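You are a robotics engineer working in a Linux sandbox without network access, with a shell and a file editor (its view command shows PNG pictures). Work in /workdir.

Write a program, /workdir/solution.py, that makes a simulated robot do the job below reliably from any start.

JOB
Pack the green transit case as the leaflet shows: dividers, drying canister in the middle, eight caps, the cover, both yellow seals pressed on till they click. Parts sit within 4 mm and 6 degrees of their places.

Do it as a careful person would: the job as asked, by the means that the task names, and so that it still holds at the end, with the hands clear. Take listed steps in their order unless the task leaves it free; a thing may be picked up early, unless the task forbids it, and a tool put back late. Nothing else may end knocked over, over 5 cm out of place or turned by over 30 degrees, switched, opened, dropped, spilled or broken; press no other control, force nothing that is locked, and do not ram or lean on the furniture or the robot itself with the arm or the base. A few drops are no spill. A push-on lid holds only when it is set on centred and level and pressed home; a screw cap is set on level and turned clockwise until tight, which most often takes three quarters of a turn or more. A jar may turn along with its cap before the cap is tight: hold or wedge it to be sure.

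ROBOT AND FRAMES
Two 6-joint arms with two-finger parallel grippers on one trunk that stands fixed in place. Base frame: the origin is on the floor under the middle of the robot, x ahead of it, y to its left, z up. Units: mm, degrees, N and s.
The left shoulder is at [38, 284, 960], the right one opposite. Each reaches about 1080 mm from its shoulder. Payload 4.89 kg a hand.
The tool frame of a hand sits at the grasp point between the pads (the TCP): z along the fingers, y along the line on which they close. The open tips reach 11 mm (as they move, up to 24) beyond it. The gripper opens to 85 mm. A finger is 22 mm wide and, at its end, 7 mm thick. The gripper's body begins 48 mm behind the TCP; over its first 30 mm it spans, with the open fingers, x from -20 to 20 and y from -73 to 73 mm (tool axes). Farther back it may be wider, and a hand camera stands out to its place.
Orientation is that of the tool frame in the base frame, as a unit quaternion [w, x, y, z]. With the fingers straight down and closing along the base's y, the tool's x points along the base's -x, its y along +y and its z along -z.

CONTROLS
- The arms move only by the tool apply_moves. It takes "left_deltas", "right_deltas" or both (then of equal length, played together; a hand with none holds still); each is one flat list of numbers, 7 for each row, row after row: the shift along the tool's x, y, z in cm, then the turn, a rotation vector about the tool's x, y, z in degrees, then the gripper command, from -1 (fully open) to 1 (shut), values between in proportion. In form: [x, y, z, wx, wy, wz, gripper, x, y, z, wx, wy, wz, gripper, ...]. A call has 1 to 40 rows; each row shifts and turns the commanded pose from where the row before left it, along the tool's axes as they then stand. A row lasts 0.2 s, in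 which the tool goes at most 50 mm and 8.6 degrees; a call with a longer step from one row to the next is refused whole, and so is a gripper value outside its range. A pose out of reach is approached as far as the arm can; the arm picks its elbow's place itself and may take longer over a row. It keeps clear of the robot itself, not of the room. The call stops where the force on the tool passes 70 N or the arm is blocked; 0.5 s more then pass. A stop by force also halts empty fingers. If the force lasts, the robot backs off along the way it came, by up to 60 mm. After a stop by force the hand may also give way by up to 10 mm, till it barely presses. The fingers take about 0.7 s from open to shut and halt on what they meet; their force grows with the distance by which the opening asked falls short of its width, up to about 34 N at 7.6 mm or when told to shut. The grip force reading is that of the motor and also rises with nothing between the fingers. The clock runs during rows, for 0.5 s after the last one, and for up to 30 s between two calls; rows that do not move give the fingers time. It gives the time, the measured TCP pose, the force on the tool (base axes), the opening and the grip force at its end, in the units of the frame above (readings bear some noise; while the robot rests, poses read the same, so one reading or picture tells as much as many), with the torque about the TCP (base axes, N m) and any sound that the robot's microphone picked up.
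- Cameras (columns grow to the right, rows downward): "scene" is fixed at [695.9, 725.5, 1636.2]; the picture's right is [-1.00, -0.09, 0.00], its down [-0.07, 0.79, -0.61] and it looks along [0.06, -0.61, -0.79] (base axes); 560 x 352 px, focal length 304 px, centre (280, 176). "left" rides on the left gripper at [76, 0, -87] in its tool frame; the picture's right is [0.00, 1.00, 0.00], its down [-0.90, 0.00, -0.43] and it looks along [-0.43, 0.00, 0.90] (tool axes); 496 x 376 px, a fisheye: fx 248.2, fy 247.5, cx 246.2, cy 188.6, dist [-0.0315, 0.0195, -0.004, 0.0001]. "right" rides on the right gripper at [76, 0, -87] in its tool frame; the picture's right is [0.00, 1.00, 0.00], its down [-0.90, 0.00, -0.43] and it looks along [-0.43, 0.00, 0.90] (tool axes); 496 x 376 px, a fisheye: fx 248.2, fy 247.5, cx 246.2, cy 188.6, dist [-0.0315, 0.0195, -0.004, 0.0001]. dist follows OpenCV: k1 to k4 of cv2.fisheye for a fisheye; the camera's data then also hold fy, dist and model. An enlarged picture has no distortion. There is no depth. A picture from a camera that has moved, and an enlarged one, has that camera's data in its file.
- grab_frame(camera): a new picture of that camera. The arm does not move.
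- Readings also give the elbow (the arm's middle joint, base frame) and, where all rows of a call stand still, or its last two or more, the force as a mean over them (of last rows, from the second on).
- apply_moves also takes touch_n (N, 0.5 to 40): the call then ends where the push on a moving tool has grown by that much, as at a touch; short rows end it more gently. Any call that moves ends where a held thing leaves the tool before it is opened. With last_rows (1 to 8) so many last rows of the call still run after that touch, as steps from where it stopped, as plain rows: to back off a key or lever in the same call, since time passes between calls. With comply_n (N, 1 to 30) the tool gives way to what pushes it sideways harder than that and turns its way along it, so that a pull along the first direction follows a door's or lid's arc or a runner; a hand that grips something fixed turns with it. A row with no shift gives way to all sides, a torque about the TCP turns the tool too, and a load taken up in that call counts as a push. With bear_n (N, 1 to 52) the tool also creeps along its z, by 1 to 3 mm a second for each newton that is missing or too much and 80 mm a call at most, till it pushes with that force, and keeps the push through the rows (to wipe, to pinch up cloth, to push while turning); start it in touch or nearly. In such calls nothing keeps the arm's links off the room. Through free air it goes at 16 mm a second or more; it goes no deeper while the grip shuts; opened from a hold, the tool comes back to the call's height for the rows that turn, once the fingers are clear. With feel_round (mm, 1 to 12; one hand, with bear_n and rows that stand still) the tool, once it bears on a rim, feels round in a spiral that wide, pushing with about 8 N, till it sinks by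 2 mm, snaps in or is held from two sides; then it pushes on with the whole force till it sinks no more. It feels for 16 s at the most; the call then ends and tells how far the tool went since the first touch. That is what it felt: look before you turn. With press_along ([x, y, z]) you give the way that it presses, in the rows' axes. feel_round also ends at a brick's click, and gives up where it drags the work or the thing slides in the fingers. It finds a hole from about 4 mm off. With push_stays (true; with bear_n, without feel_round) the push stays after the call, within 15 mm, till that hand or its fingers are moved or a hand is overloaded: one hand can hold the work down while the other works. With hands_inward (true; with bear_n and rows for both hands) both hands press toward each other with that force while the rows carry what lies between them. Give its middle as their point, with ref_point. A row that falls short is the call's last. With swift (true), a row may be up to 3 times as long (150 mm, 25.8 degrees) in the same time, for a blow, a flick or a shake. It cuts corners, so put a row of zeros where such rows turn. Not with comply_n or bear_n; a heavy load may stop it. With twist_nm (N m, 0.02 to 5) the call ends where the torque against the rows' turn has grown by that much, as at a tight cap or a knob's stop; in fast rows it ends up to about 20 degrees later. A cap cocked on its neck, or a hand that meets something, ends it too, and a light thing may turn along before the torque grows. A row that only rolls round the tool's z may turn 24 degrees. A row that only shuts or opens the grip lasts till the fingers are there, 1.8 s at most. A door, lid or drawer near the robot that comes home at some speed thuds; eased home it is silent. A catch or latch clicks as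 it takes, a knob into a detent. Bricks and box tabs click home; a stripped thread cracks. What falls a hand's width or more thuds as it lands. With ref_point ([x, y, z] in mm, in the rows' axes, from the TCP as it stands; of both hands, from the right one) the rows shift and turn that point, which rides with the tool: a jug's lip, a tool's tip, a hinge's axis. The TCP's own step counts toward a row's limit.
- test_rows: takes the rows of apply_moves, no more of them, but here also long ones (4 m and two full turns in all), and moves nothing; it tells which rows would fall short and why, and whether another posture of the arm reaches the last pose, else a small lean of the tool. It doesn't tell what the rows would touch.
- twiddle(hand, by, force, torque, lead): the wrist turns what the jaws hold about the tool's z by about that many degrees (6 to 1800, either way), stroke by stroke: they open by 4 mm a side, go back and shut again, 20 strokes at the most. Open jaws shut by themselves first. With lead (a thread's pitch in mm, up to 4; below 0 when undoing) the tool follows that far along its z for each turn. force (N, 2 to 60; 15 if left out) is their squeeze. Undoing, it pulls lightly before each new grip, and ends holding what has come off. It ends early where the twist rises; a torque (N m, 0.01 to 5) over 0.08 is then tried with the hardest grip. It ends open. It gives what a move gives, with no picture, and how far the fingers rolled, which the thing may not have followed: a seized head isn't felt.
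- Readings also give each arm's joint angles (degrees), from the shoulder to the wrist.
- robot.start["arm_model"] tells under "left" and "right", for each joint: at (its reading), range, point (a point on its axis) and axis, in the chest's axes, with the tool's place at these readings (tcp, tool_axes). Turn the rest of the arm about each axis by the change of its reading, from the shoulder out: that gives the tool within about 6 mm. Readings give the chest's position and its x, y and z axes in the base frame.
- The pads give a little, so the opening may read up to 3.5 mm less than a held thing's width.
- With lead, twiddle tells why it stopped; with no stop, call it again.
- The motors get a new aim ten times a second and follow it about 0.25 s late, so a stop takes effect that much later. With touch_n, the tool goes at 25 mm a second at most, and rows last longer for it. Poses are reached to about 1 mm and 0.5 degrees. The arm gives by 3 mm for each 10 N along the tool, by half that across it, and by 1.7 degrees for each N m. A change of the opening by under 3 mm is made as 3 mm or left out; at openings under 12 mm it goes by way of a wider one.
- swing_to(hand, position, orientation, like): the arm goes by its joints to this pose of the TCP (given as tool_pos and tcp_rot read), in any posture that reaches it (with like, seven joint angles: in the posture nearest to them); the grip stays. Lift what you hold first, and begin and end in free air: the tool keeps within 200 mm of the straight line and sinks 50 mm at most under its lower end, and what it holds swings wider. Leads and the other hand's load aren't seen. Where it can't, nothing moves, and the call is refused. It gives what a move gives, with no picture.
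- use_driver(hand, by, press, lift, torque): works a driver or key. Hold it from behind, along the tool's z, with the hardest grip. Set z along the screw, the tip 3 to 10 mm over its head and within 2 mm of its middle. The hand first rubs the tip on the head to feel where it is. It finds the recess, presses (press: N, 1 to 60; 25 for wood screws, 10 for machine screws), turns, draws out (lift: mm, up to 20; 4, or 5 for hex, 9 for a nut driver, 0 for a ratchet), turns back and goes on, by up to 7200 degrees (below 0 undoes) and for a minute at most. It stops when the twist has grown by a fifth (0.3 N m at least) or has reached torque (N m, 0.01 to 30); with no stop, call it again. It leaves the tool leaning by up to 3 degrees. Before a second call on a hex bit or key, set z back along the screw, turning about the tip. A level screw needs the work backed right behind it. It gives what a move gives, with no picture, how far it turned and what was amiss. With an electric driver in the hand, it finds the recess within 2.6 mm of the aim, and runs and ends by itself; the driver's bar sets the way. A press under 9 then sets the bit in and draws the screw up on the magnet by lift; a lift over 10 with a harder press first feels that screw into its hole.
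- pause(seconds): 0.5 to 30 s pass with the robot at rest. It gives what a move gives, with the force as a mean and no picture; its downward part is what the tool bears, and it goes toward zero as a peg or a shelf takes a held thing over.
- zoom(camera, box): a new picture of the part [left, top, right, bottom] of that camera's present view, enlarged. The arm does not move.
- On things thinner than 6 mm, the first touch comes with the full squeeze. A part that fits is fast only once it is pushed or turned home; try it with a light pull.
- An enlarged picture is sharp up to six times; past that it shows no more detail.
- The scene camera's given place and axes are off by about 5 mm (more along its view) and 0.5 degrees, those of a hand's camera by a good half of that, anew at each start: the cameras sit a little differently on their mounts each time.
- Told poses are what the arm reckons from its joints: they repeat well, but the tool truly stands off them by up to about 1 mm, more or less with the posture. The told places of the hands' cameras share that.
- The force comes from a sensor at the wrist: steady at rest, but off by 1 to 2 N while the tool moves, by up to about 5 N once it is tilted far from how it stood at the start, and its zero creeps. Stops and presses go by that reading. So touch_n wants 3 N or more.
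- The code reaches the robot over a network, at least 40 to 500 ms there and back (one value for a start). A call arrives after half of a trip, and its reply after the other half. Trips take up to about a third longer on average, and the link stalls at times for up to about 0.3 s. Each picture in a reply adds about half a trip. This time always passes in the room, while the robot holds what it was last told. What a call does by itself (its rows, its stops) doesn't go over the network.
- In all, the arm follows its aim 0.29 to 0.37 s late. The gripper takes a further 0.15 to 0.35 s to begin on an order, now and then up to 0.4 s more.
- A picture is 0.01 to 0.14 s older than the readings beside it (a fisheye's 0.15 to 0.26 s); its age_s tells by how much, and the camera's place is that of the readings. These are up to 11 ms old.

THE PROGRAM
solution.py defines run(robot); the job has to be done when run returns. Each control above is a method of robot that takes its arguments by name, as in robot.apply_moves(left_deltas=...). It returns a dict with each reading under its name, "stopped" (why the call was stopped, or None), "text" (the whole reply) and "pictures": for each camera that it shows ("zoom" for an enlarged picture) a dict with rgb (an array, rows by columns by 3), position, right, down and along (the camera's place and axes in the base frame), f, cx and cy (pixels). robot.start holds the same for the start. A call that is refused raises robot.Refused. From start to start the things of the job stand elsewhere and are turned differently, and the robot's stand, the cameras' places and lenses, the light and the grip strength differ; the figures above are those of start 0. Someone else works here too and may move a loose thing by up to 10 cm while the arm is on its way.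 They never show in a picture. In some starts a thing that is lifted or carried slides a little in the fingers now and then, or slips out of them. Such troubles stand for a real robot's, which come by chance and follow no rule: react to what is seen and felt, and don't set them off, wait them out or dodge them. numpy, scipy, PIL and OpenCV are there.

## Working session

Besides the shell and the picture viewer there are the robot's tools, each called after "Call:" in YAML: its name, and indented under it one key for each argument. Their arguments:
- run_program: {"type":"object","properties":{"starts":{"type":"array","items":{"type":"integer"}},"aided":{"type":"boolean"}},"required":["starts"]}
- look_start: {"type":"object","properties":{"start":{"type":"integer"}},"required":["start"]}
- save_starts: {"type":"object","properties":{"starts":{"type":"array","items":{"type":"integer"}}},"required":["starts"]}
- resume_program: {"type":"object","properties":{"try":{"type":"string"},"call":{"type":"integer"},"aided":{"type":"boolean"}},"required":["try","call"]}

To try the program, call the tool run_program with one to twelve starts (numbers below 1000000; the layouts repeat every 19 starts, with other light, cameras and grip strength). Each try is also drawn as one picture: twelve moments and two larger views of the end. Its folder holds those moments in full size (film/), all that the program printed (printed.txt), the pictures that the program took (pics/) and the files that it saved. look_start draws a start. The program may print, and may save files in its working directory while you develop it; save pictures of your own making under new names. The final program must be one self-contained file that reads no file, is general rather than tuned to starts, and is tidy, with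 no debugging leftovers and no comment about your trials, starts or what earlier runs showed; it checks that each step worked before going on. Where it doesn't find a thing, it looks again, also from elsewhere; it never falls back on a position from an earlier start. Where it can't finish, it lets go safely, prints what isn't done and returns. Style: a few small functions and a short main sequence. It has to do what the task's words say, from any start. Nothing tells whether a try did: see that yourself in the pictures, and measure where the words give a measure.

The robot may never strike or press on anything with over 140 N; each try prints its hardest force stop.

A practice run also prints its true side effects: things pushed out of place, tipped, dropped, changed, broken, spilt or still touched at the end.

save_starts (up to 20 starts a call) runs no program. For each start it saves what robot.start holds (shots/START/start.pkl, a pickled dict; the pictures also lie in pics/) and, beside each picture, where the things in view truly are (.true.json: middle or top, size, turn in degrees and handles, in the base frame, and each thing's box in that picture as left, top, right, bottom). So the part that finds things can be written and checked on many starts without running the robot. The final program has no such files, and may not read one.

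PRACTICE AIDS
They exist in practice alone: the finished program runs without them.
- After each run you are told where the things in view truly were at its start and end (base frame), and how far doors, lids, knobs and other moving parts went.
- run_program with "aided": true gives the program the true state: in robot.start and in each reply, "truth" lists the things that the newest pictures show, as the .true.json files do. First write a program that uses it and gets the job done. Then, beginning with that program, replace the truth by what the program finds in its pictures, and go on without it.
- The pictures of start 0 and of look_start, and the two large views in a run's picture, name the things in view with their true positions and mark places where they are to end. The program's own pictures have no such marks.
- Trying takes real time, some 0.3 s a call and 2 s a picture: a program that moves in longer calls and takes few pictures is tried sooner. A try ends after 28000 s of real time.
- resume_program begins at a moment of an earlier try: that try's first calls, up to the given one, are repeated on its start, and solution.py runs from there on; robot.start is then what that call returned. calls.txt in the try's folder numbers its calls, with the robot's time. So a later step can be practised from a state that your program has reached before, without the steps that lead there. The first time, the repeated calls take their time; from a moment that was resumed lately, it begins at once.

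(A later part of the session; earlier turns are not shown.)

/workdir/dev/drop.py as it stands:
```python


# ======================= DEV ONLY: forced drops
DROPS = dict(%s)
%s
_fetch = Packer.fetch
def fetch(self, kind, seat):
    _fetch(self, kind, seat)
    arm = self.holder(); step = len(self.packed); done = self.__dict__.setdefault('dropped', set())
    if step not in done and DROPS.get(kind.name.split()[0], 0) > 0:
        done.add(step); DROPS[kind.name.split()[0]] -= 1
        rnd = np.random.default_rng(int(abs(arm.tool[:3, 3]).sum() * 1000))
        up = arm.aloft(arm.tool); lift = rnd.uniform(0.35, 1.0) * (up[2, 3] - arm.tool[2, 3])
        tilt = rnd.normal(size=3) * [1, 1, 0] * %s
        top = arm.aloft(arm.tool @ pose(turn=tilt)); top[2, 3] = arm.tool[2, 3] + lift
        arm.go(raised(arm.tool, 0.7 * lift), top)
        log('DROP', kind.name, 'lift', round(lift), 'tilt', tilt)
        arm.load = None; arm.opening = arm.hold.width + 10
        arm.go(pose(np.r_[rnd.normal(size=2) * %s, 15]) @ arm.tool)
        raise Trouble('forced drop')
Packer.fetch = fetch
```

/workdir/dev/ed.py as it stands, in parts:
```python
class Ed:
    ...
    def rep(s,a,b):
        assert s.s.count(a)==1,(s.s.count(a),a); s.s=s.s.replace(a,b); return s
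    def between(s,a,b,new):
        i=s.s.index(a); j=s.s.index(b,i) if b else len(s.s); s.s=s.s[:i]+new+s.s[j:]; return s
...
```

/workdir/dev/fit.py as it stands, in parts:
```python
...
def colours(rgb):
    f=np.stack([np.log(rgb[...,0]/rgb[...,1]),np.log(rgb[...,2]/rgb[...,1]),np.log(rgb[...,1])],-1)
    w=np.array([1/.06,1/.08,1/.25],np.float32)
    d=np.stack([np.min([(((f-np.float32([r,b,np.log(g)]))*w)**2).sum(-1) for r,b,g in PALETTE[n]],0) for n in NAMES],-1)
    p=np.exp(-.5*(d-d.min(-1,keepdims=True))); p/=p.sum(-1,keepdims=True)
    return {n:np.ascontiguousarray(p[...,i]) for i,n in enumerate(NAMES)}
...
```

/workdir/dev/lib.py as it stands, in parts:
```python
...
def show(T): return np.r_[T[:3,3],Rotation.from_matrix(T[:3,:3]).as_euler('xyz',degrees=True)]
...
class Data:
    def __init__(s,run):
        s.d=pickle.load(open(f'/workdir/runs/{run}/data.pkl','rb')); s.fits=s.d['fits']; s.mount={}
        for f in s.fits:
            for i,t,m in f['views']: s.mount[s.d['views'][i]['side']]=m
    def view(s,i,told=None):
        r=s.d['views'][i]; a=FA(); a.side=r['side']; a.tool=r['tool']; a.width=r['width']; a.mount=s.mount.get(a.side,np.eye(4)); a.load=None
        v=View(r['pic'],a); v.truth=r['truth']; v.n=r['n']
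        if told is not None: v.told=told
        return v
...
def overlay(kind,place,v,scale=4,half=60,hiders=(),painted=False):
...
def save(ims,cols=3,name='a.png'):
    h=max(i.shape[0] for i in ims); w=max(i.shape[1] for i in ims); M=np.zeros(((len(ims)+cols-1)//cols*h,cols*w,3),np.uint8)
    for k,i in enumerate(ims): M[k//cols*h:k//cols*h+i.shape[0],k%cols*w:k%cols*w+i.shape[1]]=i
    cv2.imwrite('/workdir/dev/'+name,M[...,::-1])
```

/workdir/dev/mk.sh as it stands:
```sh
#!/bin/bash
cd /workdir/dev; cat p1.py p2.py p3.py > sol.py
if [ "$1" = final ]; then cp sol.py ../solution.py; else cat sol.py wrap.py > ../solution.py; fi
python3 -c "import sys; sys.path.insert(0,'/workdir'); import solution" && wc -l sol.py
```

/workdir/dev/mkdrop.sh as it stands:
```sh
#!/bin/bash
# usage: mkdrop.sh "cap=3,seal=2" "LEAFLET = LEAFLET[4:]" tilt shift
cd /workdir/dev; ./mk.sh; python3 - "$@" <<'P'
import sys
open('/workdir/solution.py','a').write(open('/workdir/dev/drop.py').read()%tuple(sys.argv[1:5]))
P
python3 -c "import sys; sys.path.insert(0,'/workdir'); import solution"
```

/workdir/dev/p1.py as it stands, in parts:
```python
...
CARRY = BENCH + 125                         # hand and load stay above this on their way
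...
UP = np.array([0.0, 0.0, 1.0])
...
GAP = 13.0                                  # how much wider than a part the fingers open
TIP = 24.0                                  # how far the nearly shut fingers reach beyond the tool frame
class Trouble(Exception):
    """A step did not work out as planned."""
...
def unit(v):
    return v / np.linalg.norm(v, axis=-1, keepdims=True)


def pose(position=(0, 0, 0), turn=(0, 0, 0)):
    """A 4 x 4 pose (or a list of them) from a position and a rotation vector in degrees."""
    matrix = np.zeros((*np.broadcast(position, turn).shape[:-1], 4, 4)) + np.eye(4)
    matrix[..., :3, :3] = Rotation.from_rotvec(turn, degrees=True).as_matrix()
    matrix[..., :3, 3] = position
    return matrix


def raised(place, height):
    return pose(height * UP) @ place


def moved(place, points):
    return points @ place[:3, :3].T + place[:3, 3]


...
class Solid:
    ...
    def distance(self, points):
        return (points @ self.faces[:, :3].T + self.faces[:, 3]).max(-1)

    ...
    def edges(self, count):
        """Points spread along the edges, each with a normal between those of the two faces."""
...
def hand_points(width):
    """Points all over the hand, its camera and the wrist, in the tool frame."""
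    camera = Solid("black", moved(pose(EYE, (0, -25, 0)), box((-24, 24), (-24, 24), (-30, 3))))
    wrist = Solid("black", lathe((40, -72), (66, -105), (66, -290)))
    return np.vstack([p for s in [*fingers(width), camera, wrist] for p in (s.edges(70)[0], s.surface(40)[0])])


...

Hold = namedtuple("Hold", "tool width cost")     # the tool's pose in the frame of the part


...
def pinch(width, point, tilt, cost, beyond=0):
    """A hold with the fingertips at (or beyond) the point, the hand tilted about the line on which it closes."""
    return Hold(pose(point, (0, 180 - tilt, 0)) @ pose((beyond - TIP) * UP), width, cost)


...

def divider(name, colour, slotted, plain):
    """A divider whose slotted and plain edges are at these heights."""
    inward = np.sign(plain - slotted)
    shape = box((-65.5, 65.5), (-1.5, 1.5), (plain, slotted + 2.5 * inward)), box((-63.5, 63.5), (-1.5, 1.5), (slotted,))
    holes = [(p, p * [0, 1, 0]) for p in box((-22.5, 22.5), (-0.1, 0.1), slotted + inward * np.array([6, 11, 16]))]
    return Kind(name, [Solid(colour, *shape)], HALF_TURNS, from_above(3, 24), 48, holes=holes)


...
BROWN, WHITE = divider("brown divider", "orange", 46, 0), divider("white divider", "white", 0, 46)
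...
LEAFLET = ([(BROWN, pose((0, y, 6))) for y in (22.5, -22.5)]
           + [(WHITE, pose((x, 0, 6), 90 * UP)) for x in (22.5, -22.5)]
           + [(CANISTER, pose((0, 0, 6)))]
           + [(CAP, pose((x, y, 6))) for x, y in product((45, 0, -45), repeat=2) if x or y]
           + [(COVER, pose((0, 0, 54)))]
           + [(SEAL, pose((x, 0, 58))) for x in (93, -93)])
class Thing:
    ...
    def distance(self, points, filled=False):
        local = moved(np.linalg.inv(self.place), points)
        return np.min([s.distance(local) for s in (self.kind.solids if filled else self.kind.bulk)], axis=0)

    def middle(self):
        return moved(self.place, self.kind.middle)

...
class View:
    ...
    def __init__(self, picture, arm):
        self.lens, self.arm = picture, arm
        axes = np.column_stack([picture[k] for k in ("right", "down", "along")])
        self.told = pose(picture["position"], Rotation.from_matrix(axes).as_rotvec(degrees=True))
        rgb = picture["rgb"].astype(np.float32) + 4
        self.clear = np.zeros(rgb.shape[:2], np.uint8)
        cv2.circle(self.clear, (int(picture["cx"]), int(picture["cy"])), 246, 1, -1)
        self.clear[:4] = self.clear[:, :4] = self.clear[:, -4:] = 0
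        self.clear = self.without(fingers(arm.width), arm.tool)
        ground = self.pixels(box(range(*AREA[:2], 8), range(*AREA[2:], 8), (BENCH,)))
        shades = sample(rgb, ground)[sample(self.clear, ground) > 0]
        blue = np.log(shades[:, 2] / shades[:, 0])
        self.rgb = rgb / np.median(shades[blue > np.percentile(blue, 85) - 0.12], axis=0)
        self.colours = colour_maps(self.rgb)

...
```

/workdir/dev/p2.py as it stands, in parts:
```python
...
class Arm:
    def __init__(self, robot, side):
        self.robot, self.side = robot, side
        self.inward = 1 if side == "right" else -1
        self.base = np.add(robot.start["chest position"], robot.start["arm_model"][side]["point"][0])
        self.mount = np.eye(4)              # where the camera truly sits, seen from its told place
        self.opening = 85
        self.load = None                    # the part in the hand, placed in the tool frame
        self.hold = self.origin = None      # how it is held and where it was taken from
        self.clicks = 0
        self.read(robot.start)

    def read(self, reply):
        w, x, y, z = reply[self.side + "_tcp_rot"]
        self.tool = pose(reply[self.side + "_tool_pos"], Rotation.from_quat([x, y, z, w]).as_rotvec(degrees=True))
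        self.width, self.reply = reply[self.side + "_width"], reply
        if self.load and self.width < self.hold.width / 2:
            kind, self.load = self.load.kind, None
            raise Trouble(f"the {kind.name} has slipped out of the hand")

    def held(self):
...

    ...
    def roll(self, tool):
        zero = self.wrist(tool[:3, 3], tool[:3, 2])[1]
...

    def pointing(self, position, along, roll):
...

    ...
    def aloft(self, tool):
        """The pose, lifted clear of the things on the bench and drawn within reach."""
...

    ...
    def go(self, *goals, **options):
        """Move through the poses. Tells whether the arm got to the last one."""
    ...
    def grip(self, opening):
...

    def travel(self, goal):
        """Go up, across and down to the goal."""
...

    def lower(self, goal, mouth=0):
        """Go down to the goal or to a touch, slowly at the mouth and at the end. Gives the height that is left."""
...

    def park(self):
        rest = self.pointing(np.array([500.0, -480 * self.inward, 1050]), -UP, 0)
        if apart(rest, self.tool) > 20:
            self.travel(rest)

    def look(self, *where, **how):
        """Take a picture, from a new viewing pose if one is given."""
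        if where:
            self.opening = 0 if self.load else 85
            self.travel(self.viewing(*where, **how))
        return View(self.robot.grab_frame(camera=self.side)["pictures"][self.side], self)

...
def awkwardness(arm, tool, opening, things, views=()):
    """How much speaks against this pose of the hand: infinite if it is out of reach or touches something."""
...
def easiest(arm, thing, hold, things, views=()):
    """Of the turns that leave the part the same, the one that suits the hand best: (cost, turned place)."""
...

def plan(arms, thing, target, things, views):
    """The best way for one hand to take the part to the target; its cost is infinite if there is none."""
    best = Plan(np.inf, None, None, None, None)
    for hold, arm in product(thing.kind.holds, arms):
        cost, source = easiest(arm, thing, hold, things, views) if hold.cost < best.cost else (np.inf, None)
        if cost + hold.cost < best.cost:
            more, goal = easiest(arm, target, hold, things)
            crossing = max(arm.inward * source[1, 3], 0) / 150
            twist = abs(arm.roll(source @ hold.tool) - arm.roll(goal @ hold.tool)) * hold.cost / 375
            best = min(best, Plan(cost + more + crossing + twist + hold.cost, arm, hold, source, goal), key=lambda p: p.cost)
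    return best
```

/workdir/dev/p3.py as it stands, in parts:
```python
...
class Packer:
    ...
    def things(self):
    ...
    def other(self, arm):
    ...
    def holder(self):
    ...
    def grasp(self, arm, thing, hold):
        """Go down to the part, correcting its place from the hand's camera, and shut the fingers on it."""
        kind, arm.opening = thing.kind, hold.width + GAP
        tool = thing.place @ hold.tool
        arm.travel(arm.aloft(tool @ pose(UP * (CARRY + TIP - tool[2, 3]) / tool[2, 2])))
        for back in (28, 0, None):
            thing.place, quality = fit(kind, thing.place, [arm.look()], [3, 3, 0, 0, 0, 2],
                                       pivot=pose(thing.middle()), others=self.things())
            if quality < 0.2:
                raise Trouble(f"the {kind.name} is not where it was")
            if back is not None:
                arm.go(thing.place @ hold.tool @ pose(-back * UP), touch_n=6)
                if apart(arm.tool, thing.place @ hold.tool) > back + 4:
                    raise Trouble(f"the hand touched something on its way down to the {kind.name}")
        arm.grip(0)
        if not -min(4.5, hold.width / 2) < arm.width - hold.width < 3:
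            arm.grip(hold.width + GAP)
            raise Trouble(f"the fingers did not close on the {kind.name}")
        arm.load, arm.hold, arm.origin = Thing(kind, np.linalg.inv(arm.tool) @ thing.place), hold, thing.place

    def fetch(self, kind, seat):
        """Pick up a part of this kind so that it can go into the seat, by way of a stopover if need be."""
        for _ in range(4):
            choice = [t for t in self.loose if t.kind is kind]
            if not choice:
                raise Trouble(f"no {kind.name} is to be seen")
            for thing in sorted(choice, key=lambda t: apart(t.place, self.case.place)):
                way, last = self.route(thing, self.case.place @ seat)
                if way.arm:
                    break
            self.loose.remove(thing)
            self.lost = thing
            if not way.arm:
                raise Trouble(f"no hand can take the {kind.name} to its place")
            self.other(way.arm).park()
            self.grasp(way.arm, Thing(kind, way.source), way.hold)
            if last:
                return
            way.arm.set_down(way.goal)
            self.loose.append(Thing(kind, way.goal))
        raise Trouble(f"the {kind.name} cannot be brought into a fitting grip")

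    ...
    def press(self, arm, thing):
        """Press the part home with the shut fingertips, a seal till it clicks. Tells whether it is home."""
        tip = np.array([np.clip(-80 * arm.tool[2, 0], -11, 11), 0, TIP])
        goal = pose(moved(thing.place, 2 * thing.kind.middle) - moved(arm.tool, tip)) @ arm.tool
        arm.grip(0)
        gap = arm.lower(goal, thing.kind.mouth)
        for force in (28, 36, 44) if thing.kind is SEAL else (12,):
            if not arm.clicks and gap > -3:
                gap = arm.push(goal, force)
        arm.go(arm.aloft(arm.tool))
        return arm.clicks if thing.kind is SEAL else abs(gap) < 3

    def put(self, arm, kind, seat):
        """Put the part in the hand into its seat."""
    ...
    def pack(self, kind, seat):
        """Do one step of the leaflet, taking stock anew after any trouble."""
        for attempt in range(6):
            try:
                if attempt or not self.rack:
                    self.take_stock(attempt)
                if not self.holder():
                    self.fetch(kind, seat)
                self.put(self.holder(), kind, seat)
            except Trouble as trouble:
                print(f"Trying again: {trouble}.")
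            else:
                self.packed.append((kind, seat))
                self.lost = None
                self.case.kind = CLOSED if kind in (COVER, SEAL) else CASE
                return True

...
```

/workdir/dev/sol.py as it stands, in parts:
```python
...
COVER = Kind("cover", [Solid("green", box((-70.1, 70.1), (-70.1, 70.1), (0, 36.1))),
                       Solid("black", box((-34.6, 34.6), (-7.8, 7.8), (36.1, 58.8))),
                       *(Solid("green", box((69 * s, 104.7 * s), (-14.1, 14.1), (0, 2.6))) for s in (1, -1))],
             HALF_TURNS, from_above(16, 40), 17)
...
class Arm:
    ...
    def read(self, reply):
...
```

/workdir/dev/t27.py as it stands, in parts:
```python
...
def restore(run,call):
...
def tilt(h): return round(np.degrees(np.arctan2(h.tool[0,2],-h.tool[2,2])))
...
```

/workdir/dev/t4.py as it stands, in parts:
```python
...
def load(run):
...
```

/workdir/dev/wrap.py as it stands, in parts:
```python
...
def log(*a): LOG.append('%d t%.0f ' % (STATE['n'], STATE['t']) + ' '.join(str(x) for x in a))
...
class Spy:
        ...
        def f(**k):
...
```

```bash
cd /workdir/dev; export OMP_NUM_THREADS=1; cat > t35.py <<'E'
exec(open('/workdir/dev/lib.py').read())
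D=Data('018_start40'); f=D.fits[234]
ims=[overlay(COVER,f['start'],D.view(108),1,240),overlay(COVER,f['start'],D.view(108),1,240,painted=True),overlay(COVER,D.fits[235]['end'],D.view(109),2,120)]
save(ims,3)
E
python3 t35.py; grep -h "PLAN cover" ../runs/018*/log.txt ../runs/017*/log.txt | cut -c1-150; for d in ../runs/018*; do awk '/PLAN cover/{p=1} p&&/grip 0/{g=1} g&&/fit#/{n++; if(n<=4) printf "%s %s  ", $4, ($0 ~ /, /?$7:$6)} END{print FILENAME}' $d/log.txt; done
```

```text
288 t662 PLAN cover [925.9 371.5 740.    0.    0.   18.5] left tilt 15 w 16 roll -13 72 to [834.4 -29.5 794. ] cost 18.5
280 t607 PLAN cover [880.9 367.8 740.    0.    0.   52.6] left tilt 8 w 16 roll 135 -35 to [789.4 -47.6 794. ] cost 17.5
309 t697 PLAN cover [ 815.   386.   741.2   -0.     0.1 -129.4] left tilt 0 w 16 roll -43 -34 to [789.4 -47.3 794. ] cost 19.7
284 t631 PLAN cover [889.6 392.1 740.    0.    0.   44. ] left tilt -15 w 16 roll -33 -104 to [836.1 -32.8 794. ] cost 20.4
280 t706 PLAN cover [735.9 427.4 740.    0.    0.  105.5] left tilt 0 w 16 roll -93 81 to [790.2 -22.6 794. ] cost 19.9
313 t816 PLAN cover [740.4 386.9 741.5  -0.   -0.   86. ] left tilt 0 w 16 roll -77 81 to [790.7 -21.9 794. ] cost 19.4
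280 t652 PLAN cover [866.7 385.8 740.    0.    0.   57.4] left tilt 0 w 16 roll -50 79 to [769.7 -29.7 794. ] cost 17.7
280 t620 PLAN cover [844.  353.3 740.    0.    0.  120. ] left tilt 42 w 16 roll 74 73 to [856.2 -99.5 794. ] cost 23.0
280 t618 PLAN cover [755.8 348.4 740.    0.    0.   43.8] left tilt 0 w 16 roll -39 52 to [755.4 -79.  794. ] cost 19.5
309 t710 PLAN cover [806.7 306.2 741.4   0.1  -0.   43.3] left tilt 0 w 16 roll -42 52 to [756.  -77.7 794. ] cost 19.1
284 t643 PLAN cover [815.2 303.9 740.    0.    0.    4.8] left tilt 29 w 16 roll -4 63 to [848.5 -86.1 794. ] cost 19.8
280 t617 PLAN cover [904.1 342.8 740.    0.    0.   90.9] left tilt -22 w 16 roll -80 -105 to [805.6 -15.4 794. ] cost 17.5
280 t615 PLAN cover [799.6 324.2 740.    0.    0.  162.6] left tilt 15 w 16 roll 22 -13 to [ 795.  -102.9  794. ] cost 16.8
328 t744 PLAN cover [894.2 381.  740.    0.    0.   20.6] left tilt 29 w 16 roll -15 58 to [893.2 -31.  794. ] cost 22.4
34 t89 PLAN cover [794.4 333.8 740.    0.    0.    2.9] left tilt 0 w 16 roll 1 -33 to [810.   -4.3 794. ] cost 17.1
34 t91 PLAN cover [894.9 380.2 740.    0.    0.   20.5] left tilt 29 w 16 roll -15 59 to [893.1 -30.2 794. ] cost 20.6
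34 t99 PLAN cover [844.1 354.5 740.    0.    0.  120.1] left tilt 42 w 16 roll 74 73 to [856.6 -98.  794. ] cost 22.5
34 t95 PLAN cover [944.7 406.2 740.    0.    0.    3.1] left tilt 35 w 16 roll 5 72 to [892.  -47.6 794. ] cost 22.7
cover q0.85  cover q0.72  cover q0.80  case q0.95  ../runs/018_start35/log.txt
cover q0.87  cover q0.76  cover q0.82  case q0.89  ../runs/018_start36/log.txt
cover q0.92  cover q0.63  cover q0.79  case q0.92  ../runs/018_start37/log.txt
cover 116,  cover 116,  cover 116,  cover 116,  ../runs/018_start38/log.txt
cover q0.83  cover q0.69  cover q0.78  case q0.95  ../runs/018_start39/log.txt
cover q0.07  cover q0.71  cover q0.30  cover q0.30  ../runs/018_start40/log.txt
cover q0.80  cover q0.59  cover q0.72  case q0.90  ../runs/018_start41/log.txt
../runs/018_start42/log.txt
cover q0.32  cover q0.77  cover q0.49  case q0.62  ../runs/018_start43/log.txt
cover q0.92  cover q0.65  cover q0.80  case q0.90  ../runs/018_start44/log.txt
cover q0.84  cover q0.79  cover q0.83  case q0.90  ../runs/018_start52/log.txt
cover q0.84  cover q0.67  cover q0.79  case q0.91  ../runs/018_start53/log.txt
```

View /workdir/dev/a.png

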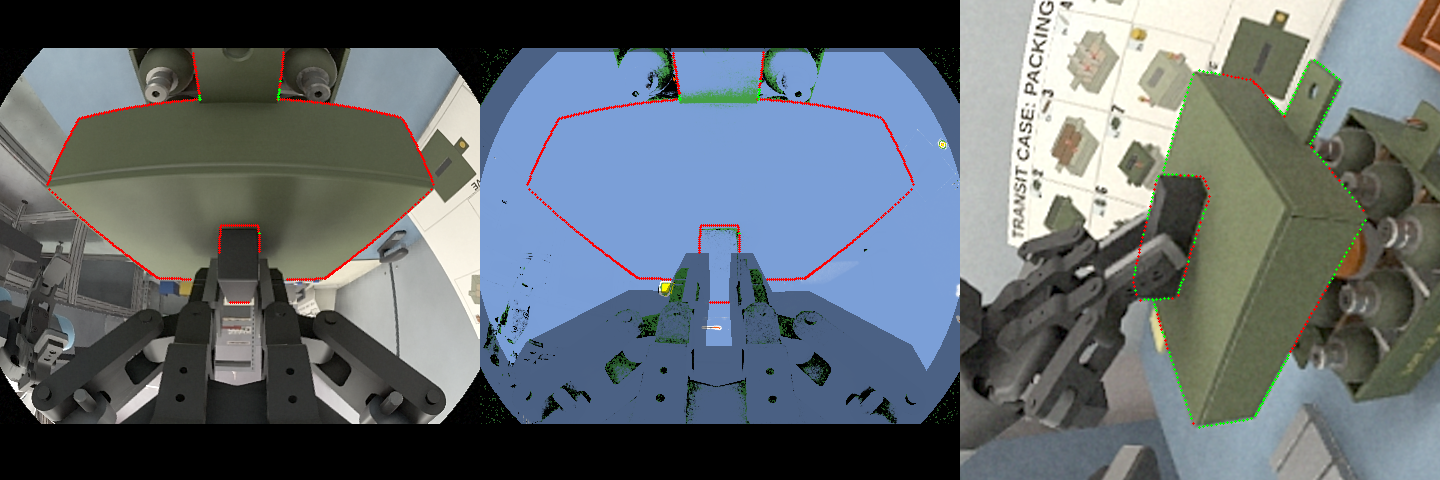

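```bash
cd /workdir/dev; export OMP_NUM_THREADS=1; cat > t36.py <<'E'
exec(open('/workdir/dev/lib.py').read())
for run in sys.argv[1:]:
    D=Data(run); R={'left':[],'right':[]}
    for i in range(len(D.d['views'])):
        v=D.view(i); ref=((v.lens['rgb'][100,200]+4.)/v.rgb[100,200]); R[v.arm.side].append((i,ref[1],np.log(ref[0]/ref[1]),np.log(ref[2]/ref[1]),(v.colours['bench']*v.clear).sum()/v.clear.sum()))
    for s,r in R.items():
        r=np.array(r); print(run,s,'G',np.percentile(r[:,1],[0,10,50,90,100]).round(),'r/g',np.percentile(r[:,2],[0,10,50,90,100]),'b/g',np.percentile(r[:,3],[0,10,50,90,100]))
        m=np.median(r,0); print('     odd',[(int(x[0]),int(x[1]),round(x[2],2),round(x[3],2)) for x in r.tolist() if abs(x[3]-m[3])>0.04][:8])
        print('     G',r[:24,1].astype(int))
E
python3 t36.py 018_start40 018_start43 018_start53
```

```text
018_start40 left G [ 61.  78. 133. 143. 153.] r/g [-0.17 -0.16 -0.15 -0.03 -0.03] b/g [-0.25 -0.23  0.09  0.09  0.1 ]
     odd [(108, 80, -0.04, -0.25), (110, 78, -0.03, -0.23), (112, 72, -0.03, -0.22), (114, 77, -0.03, -0.22), (116, 86, -0.04, -0.24), (118, 90, -0.03, -0.19), (126, 65, -0.03, -0.24), (128, 104, -0.03, -0.21)]
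     G [134 131 129 132 139 132 143 127 129 126 132 132 131 136 135 119 126 124 139 132 138 127 141 132]
018_start40 right G [117. 127. 141. 154. 171.] r/g [-0.17 -0.16 -0.16 -0.15 -0.14] b/g [0.08 0.09 0.09 0.1  0.1 ]
     odd []
     G [141 146 158 145 146 141 143 134 127 143 133 128 132 148 127 134 123 130 134 136 141 132 147 132]
018_start43 left G [ 87. 119. 141. 152. 161.] r/g [-0.22 -0.22 -0.21 -0.2  -0.09] b/g [-0.01  0.13  0.13  0.14  0.15]
     odd [(110, 86, -0.09, -0.01), (112, 93, -0.13, 0.02)]
     G [149 140 143 118 141 118 119 145 149 152 152 137 143 129 130 143 146 137 132 122 115 145 151 146]
018_start43 right G [103. 117. 131. 144. 161.] r/g [-0.2  -0.2  -0.19 -0.18 -0.17] b/g [0.12 0.13 0.14 0.14 0.15]
     odd []
     G [141 135 142 114 126 127 114 131 135 129 132 126 136 142 126 127 131 118 108 103 138 120 125 118]
018_start53 left G [117. 128. 142. 154. 162.] r/g [-0.18 -0.16 -0.16 -0.15 -0.13] b/g [0.12 0.14 0.14 0.15 0.16]
     odd []
     G [146 151 147 122 160 130 145 147 149 155 119 129 139 145 139 123 152 149 128 153 139 135 143 141]
018_start53 right G [118. 128. 146. 162. 174.] r/g [-0.3  -0.29 -0.28 -0.27 -0.26] b/g [0.18 0.19 0.2  0.21 0.21]
     odd []
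     G [157 159 152 118 147 130 149 141 147 136 142 145 145 138 141 124 123 140 123 157 158 147 141 151]
```

```bash
cd /workdir/dev; for i in 1 2 3; do cp p$i.py old/p${i}_v13.py; done; python3 - <<'E'
from ed import Ed
Ed('p1.py').rep('''        self.rgb = rgb / np.median(shades[blue > np.percentile(blue, 85) - 0.12], axis=0)
''','''        shade = np.median(shades[blue > np.percentile(blue, 85) - 0.12], axis=0)
        if arm.bench_shade is None or np.ptp(np.log(shade / arm.bench_shade)) < 0.05:
            arm.bench_shade = shade
        self.rgb = rgb / arm.bench_shade
''').rep('''Hold = namedtuple("Hold", "tool width cost")     # the tool's pose in the frame of the part
''','''# A way to grip a part: the tool's pose in its frame, its width there and the opening to ask for.
Hold = namedtuple("Hold", "tool width cost shut", defaults=[0])
''').rep('''def divider(name''','''def by_the_edges():
    """Light holds on both long edges of a divider that lies flat, near one of its ends."""
    return [Hold(pose((x, 0, 23), (-90, 0, 0)) @ pose(turn=(0, 0, a)) @ pinch(46, (0, 0, 0), 0, 0, depth).tool, 46, cost, 43)
            for x in (-52, 52) for a in (0, 180) for depth, cost in ((7.5, 0), (5, 4))]


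def divider(name''').save()
Ed('p2.py').rep('''        self.opening = 85
        self.load = None ''','''        self.bench_shade = None             # the colour of the bench as that camera shows it
        self.opening = 85
        self.load = None ''').rep('''        if self.load and self.width < self.hold.width / 2:
''','''        if self.load and (self.width < self.hold.width / 2 or f"({self.side} hand): the held thing left" in reply["text"]):
''').rep('''self.opening = 0 if self.load else 85''','''self.opening = self.hold.shut if self.load else 85''').rep('''    def park(self):''','''    def drag(self, tool, shift):
        """Set the shut fingertips on a flat part and slide it along."""
        self.opening = 0
        self.travel(self.aloft(tool))
        self.lower(raised(tool, -4), 10)
        self.go(*(pose(shift * f) @ self.tool for f in np.linspace(0, 1, 12)), bear_n=6, press_along=(-self.tool[2, :3]).tolist())
        self.travel(self.aloft(self.tool))

    def offering(self):
        """Where this hand holds out a divider, its top edge toward the other hand."""
        return pose((640, 0, 950), (-45 * self.inward, 0, 0))

    def park(self):''').rep('''def plan(arms, thing, target, things, views):''','''def plan(arms, thing, target, things, views, holds=None):''').rep('product(thing.kind.holds, arms)','product(holds or thing.kind.holds, arms)').save()
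Ed('p3.py').rep('''        arm.travel(arm.aloft(tool @ pose(UP * (CARRY + TIP - tool[2, 3]) / tool[2, 2])))
''','''        arm.travel(arm.aloft(tool @ pose(UP * min((CARRY + TIP - tool[2, 3]) / tool[2, 2], -60))))
''').rep('''        arm.grip(0)
        if not -min''','''        arm.grip(hold.shut)
        if not -min''').rep('''            if not way.arm:
                raise Trouble(f"no hand can take the {kind.name} to its place")
''','''            if not way.arm and kind in (BROWN, WHITE):
                way = self.lay_free(thing)
            if not way.arm:
                raise Trouble(f"no hand can take the {kind.name} to its place")
''').rep('''    def fetch(self, kind, seat):''','''    def lay_free(self, thing):
        """The plan for taking a fallen divider by its edges. If the fingers have no room there, it is slid away first."""
        def way(shift):
            shifted = Thing(thing.kind, pose(shift) @ thing.place)
            return min((plan([arm], shifted, Thing(thing.kind, arm.offering()), self.things(), self.views, by_the_edges())
                        for arm in self.arms), key=lambda p: p.cost)

        def clear(shift):
            points = moved(thing.place, thing.kind.skin[thing.kind.colour][0])
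            return all(t.distance(points + f * shift).min() > -2 for t in self.things() for f in (0.5, 1))

        if way(0 * UP).arm:
            return way(0 * UP)
        along = unit(thing.place[:3, 0] * [1, 1, 0])
        shifts = [length * d for d in (along, np.cross(UP, along)) for length in (35, -35) if clear(length * d)]
        pokes = [(arm, arm.pointing(thing.middle() + TIP * UP, -UP, roll)) for arm in self.arms for roll in range(-90, 91, 15)]
        arm, tool = min(pokes, key=lambda p: awkwardness(*p, 0, self.things()))
        if shifts and awkwardness(arm, tool, 0, self.things()) < np.inf:
            self.other(arm).park()
            arm.drag(tool, min(shifts, key=lambda s: way(s).cost + 3 * abs(np.cross(unit(s), along)[2])))
        raise Trouble(f"the fingers had no room at the edges of the {thing.kind.name}")

    def hand_over(self, giver, seat):
        """Pass a divider that is held by its edges to the other hand, which takes it by its faces."""
        kind, taker = giver.load.kind, self.other(giver)
        _, place = easiest(giver, Thing(kind, giver.offering()), giver.hold, [])
        giver.travel(place @ np.linalg.inv(giver.load.place))
        way = plan([taker], giver.held(), Thing(kind, self.case.place @ seat), self.things(), ())
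        if not way.arm:
            raise Trouble(f"the other hand cannot take the {kind.name}")
        self.grasp(taker, Thing(kind, way.source), way.hold)
        taker.origin, giver.load = giver.origin, None
        giver.grip(giver.hold.width + GAP)
        giver.travel(giver.tool @ pose(-60 * UP))
        giver.park()

    def fetch(self, kind, seat):''').rep('''                self.put(self.holder(), kind, seat)
''','''                if self.holder().hold.shut:
                    self.hand_over(self.holder(), seat)
                self.put(self.holder(), kind, seat)
''').between('''        tip = np.array([np.clip(-80''','''        arm.grip(0)
        gap''','''        top, corner = moved(thing.place, 2 * thing.kind.middle), np.clip(-80 * arm.tool[2, 0], -11, 11)
        goals = [pose(top - moved(arm.tool, np.array([f * corner, 0, TIP]))) @ arm.tool for f in (1, 0.6, 0.2)]
        goal = max(goals, key=lambda g: min(self.case.distance(moved(g, hand_points(0))).min(), 6))
''').save()
E
sed -i 's/a.load=None$/a.load=None; a.bench_shade=s.shade.get(a.side)/; s/s.mount={}$/s.mount={}; s.shade={}/; s/v.truth=r\[.truth.\]; v.n/s.shade[a.side]=a.bench_shade; v.truth=r["truth"]; v.n/' lib.py; grep -n "shade" lib.py | cut -c1-60; cat t20.py | head -20
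cat > t37.py <<'E'
exec(open('/workdir/dev/t27.py').read().split("if __name__=='__main__':\n    D,P=restore")[0])
D,P=restore(sys.argv[1],int(sys.argv[2])); th=P.loose.pop(); print(show(th.place))
Arm.drag=lambda s,t,sh: print('drag',s.side,show(t),sh); Arm.park=lambda s:None
try: w=P.lay_free(th); print(w.cost,w.arm.side,show(w.source@w.hold.tool),w.arm.roll(w.source@w.hold.tool),show(w.goal@w.hold.tool),w.arm.roll(w.goal@w.hold.tool),w.hold.cost)
except Trouble as e: print(e); sys.exit()
tk=P.other(w.arm); w2=plan([tk],Thing(th.kind,w.goal),Thing(th.kind,P.case.place@[s for k,s in LEAFLET if k is th.kind][0]),P.things(),()); print(w2.cost,tilt(w2.hold),show(w2.source@w2.hold.tool),tk.roll(w2.source@w2.hold.tool))
a=moved(w.goal@w.hold.tool,hand_points(46)); b=moved(w2.source@w2.hold.tool,hand_points(16)); print('hands apart',KDTree(a).query(b)[0].min())
E
export OMP_NUM_THREADS=1; python3 t37.py 018_start42 131; python3 t37.py 015_start2 67; python3 t37.py 015_start5 67
```

```text
12:        s.d=pickle.load(open(f'/workdir/runs/{run}/data.p
16:        r=s.d['views'][i]; a=FA(); a.side=r['side']; a.to
17:        v=View(r['pic'],a); s.shade[a.side]=a.bench_shade
exec(open('/workdir/dev/lib.py').read()+open('/workdir/dev/p3.py').read())
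class R: pass
def packer(run,first=0):
    D=Data(run); r=R(); r.start=pickle.load(open('/workdir/shots/%d/start.pkl'%(int(run.split('start')[1])%19),'rb'))
    P=Packer(r); P.views=[D.view(i) for i in range(first,first+6)]; return D,P
if __name__=='__main__':
  for run in sys.argv[1:]:
    D,P=packer(run); P.find_case()
    truth={tuple(x['centre']):x for v in P.views for x in v.truth}.values()
    print([(t['name'],t['centre'],t['yaw']) for t in truth if 'rack' in t['name']])
    pl=standing(RACK,P.views,[P.case],8)
    for p,s in zip(pl,likeness(RACK,np.array(pl),P.views)): print(show(p),s)
    save([paint(v) for v in P.views]+[v.lens['rgb'] for v in P.views])
[838.9 178.7 758.6 -92.    0.2 -89.6]
14.592497225394375 left [862.19 230.8  776.97 178.     0.2  -89.6 ] -94.33241681507117 [ 692.     -2.83  979.7  -135.      0.   -180.  ] -14.487747592127613 4
4.164663223324281 8 [638.11 -34.86 984.86 134.72   5.65 174.32] 19.061955790911437
hands apart 24.868416074370906
[754.9 129.  757.2  90.5   0.6 -89.3]
drag right [ 731.9   128.72  781.   -180.      0.   -179.65] [-0.43 35.    0.  ]
the fingers had no room at the edges of the brown divider
[749.9 123.1 756.3  86.7  -0.6  90.3]
drag left [ 772.86  123.21  781.62 -180.      0.   -177.6 ] [-0.18 35.    0.  ]
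the fingers had no room at the edges of the brown divider
```

```bash
cd /workdir/dev; ./mkdrop.sh "brown=2,white=2" "LEAFLET = LEAFLET[:4]" 6 8
```

```text
1087 sol.py
```

Call:
run_program:
  starts: [2,4,5]
  aided: true

```text
start 2: the program ran to its end; ended at 793 s after 236 calls; force stops 0; side effects: none; picture: runs/019_start2/film.png
truly, at the start (base frame, mm): transit case middle [856.0, -99.0, 775.0], turned -92.0 degrees; brown divider middle [708.0, 125.0, 767.0], turned -90.0 degrees; brown divider middle [752.0, 125.0, 767.0], turned -90.0 degrees; white divider middle [797.0, 125.0, 767.0], turned -90.0 degrees; white divider middle [842.0, 125.0, 767.0], turned -90.0 degrees; white-banded cap middle [646.0, -283.0, 779.0], turned -32.0 degrees; white-banded cap middle [723.0, -85.0, 779.0], turned 36.0 degrees; white-banded cap middle [852.0, -476.0, 779.0], turned 81.0 degrees; white-banded cap middle [719.0, -509.0, 779.0], turned 112.0 degrees; white-banded cap middle [740.0, -402.0, 779.0], turned -17.0 degrees; white-banded cap middle [994.0, -429.0, 779.0], turned -178.0 degrees; white-banded cap middle [1015.0, -18.0, 779.0], turned -113.0 degrees; white-banded cap middle [907.0, -260.0, 785.0], turned -174.0 degrees; drying canister middle [1017.0, -219.0, 778.0], turned 149.0 degrees; transit case cover middle [844.0, 354.0, 770.0], turned -60.0 degrees; yellow seal middle [911.0, -418.0, 749.0], turned -10.0 degrees
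truly, at the end (base frame, mm): transit case middle [856.0, -99.0, 775.0], turned -92.0 degrees; brown divider middle [680.0, 115.0, 752.0], turned -90.0 degrees; brown divider middle [835.0, -98.0, 769.0], turned 88.0 degrees; white divider middle [797.0, 125.0, 767.0], turned -90.0 degrees; white divider middle [842.0, 125.0, 767.0], turned -90.0 degrees; white-banded cap middle [646.0, -283.0, 779.0], turned -32.0 degrees; white-banded cap middle [723.0, -85.0, 779.0], turned 36.0 degrees; white-banded cap middle [852.0, -476.0, 779.0], turned 81.0 degrees; white-banded cap middle [719.0, -509.0, 779.0], turned 112.0 degrees; white-banded cap middle [740.0, -402.0, 779.0], turned -17.0 degrees; white-banded cap middle [994.0, -429.0, 779.0], turned -178.0 degrees; white-banded cap middle [1015.0, -18.0, 779.0], turned -113.0 degrees; white-banded cap middle [907.0, -260.0, 785.0], turned -174.0 degrees; drying canister middle [1017.0, -219.0, 778.0], turned 149.0 degrees; transit case cover middle [844.0, 354.0, 770.0], turned -60.0 degrees; yellow seal middle [911.0, -418.0, 749.0], turned -10.0 degrees
Trying again: forced drop.
Trying again: forced drop.
Trying again: the fingers had no room at the edges of the brown divider.
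Trying again: the fingers had no room at the edges of the brown divider.
Trying again: the fingers had no room at the edges of the brown divider.
Trying again: the fingers had no room at the edges of the brown divider.
Trying again: the fingers had no room at the edges of the brown divider.
Not packed: brown divider, white divider, white divider

start 4: the program ran to its end; ended at 724 s after 233 calls; force stops 0; side effects: none; picture: runs/019_start4/film.png
truly, at the start (base frame, mm): transit case middle [892.0, -47.0, 775.0], turned -88.0 degrees; brown divider middle [757.0, 175.0, 767.0], turned -90.0 degrees; brown divider middle [802.0, 175.0, 767.0], turned -90.0 degrees; white divider middle [847.0, 175.0, 767.0], turned -90.0 degrees; white divider middle [892.0, 175.0, 767.0], turned -90.0 degrees; white-banded cap middle [750.0, -126.0, 779.0], turned 53.0 degrees; white-banded cap middle [757.0, -418.0, 779.0], turned 134.0 degrees; white-banded cap middle [867.0, -379.0, 779.0], turned 17.0 degrees; white-banded cap middle [946.0, -357.0, 779.0], turned 114.0 degrees; white-banded cap middle [892.0, -208.0, 785.0], turned -90.0 degrees; white-banded cap middle [1056.0, -250.0, 779.0], turned 166.0 degrees; white-banded cap middle [972.0, 100.0, 779.0], turned 89.0 degrees; white-banded cap middle [1029.0, -96.0, 779.0], turned -90.0 degrees; drying canister middle [859.0, -491.0, 778.0], turned 7.0 degrees; transit case cover middle [944.0, 407.0, 770.0], turned -177.0 degrees; yellow seal middle [747.0, -46.0, 749.0], turned 115.0 degrees
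truly, at the end (base frame, mm): transit case middle [892.0, -47.0, 775.0], turned -88.0 degrees; brown divider middle [747.0, 166.0, 757.0], turned -89.0 degrees; brown divider middle [870.0, -49.0, 769.0], turned -88.0 degrees; white divider middle [847.0, 175.0, 767.0], turned -90.0 degrees; white divider middle [892.0, 175.0, 767.0], turned -90.0 degrees; white-banded cap middle [750.0, -126.0, 779.0], turned 53.0 degrees; white-banded cap middle [757.0, -418.0, 779.0], turned 134.0 degrees; white-banded cap middle [867.0, -379.0, 779.0], turned 17.0 degrees; white-banded cap middle [946.0, -357.0, 779.0], turned 114.0 degrees; white-banded cap middle [892.0, -208.0, 785.0], turned -90.0 degrees; white-banded cap middle [1056.0, -250.0, 779.0], turned 166.0 degrees; white-banded cap middle [972.0, 100.0, 779.0], turned 89.0 degrees; white-banded cap middle [1029.0, -96.0, 779.0], turned -90.0 degrees; drying canister middle [859.0, -491.0, 778.0], turned 7.0 degrees; transit case cover middle [944.0, 407.0, 770.0], turned -177.0 degrees; yellow seal middle [747.0, -46.0, 749.0], turned 115.0 degrees
Trying again: forced drop.
Trying again: forced drop.
Trying again: the fingers did not close on the brown divider.
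Trying again: the brown divider is not where it was.
Trying again: the brown divider is not where it was.
Trying again: the brown divider is not where it was.
Trying again: the brown divider is not where it was.
Not packed: brown divider, white divider, white divider

start 5: the program ran to its end; ended at 733 s after 232 calls; force stops 0; side effects: none; picture: runs/019_start5/film.png
truly, at the start (base frame, mm): transit case middle [849.0, -86.0, 775.0], turned -83.0 degrees; brown divider middle [707.0, 125.0, 767.0], turned -90.0 degrees; brown divider middle [752.0, 125.0, 767.0], turned -90.0 degrees; white divider middle [797.0, 125.0, 767.0], turned -90.0 degrees; white divider middle [842.0, 125.0, 767.0], turned -90.0 degrees; white-banded cap middle [658.0, -260.0, 779.0], turned 18.0 degrees; white-banded cap middle [714.0, -414.0, 779.0], turned 30.0 degrees; white-banded cap middle [720.0, -33.0, 779.0], turned 62.0 degrees; white-banded cap middle [977.0, -371.0, 779.0], turned 145.0 degrees; white-banded cap middle [842.0, -259.0, 785.0], turned -90.0 degrees; white-banded cap middle [851.0, -421.0, 779.0], turned -75.0 degrees; white-banded cap middle [965.0, -286.0, 779.0], turned 107.0 degrees; white-banded cap middle [984.0, -75.0, 779.0], turned -55.0 degrees; drying canister middle [916.0, -479.0, 778.0], turned -104.0 degrees; transit case cover middle [816.0, 306.0, 770.0], turned -175.0 degrees; yellow seal middle [723.0, 29.0, 749.0], turned 91.0 degrees
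truly, at the end (base frame, mm): transit case middle [849.0, -86.0, 775.0], turned -83.0 degrees; brown divider middle [827.0, -87.0, 769.0], turned 97.0 degrees; brown divider middle [747.0, 72.0, 757.0], turned -88.0 degrees; white divider middle [798.0, 125.0, 767.0], turned -90.0 degrees; white divider middle [842.0, 125.0, 767.0], turned -90.0 degrees; white-banded cap middle [658.0, -260.0, 779.0], turned 18.0 degrees; white-banded cap middle [714.0, -414.0, 779.0], turned 30.0 degrees; white-banded cap middle [720.0, -33.0, 779.0], turned 62.0 degrees; white-banded cap middle [977.0, -371.0, 779.0], turned 145.0 degrees; white-banded cap middle [842.0, -259.0, 785.0], turned -90.0 degrees; white-banded cap middle [851.0, -421.0, 779.0], turned -75.0 degrees; white-banded cap middle [965.0, -286.0, 779.0], turned 107.0 degrees; white-banded cap middle [984.0, -75.0, 779.0], turned -55.0 degrees; drying canister middle [916.0, -479.0, 778.0], turned -104.0 degrees; transit case cover middle [816.0, 306.0, 770.0], turned -175.0 degrees; yellow seal middle [717.0, 29.0, 749.0], turned 94.0 degrees
Trying again: forced drop.
Trying again: the fingers had no room at the edges of the brown divider.
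Trying again: the fingers had no room at the edges of the brown divider.
Trying again: the fingers had no room at the edges of the brown divider.
Trying again: the fingers had no room at the edges of the brown divider.
Trying again: the fingers had no room at the edges of the brown divider.
Trying again: the hand touched something on its way down to the brown divider.
Not packed: brown divider, white divider, white divider
```

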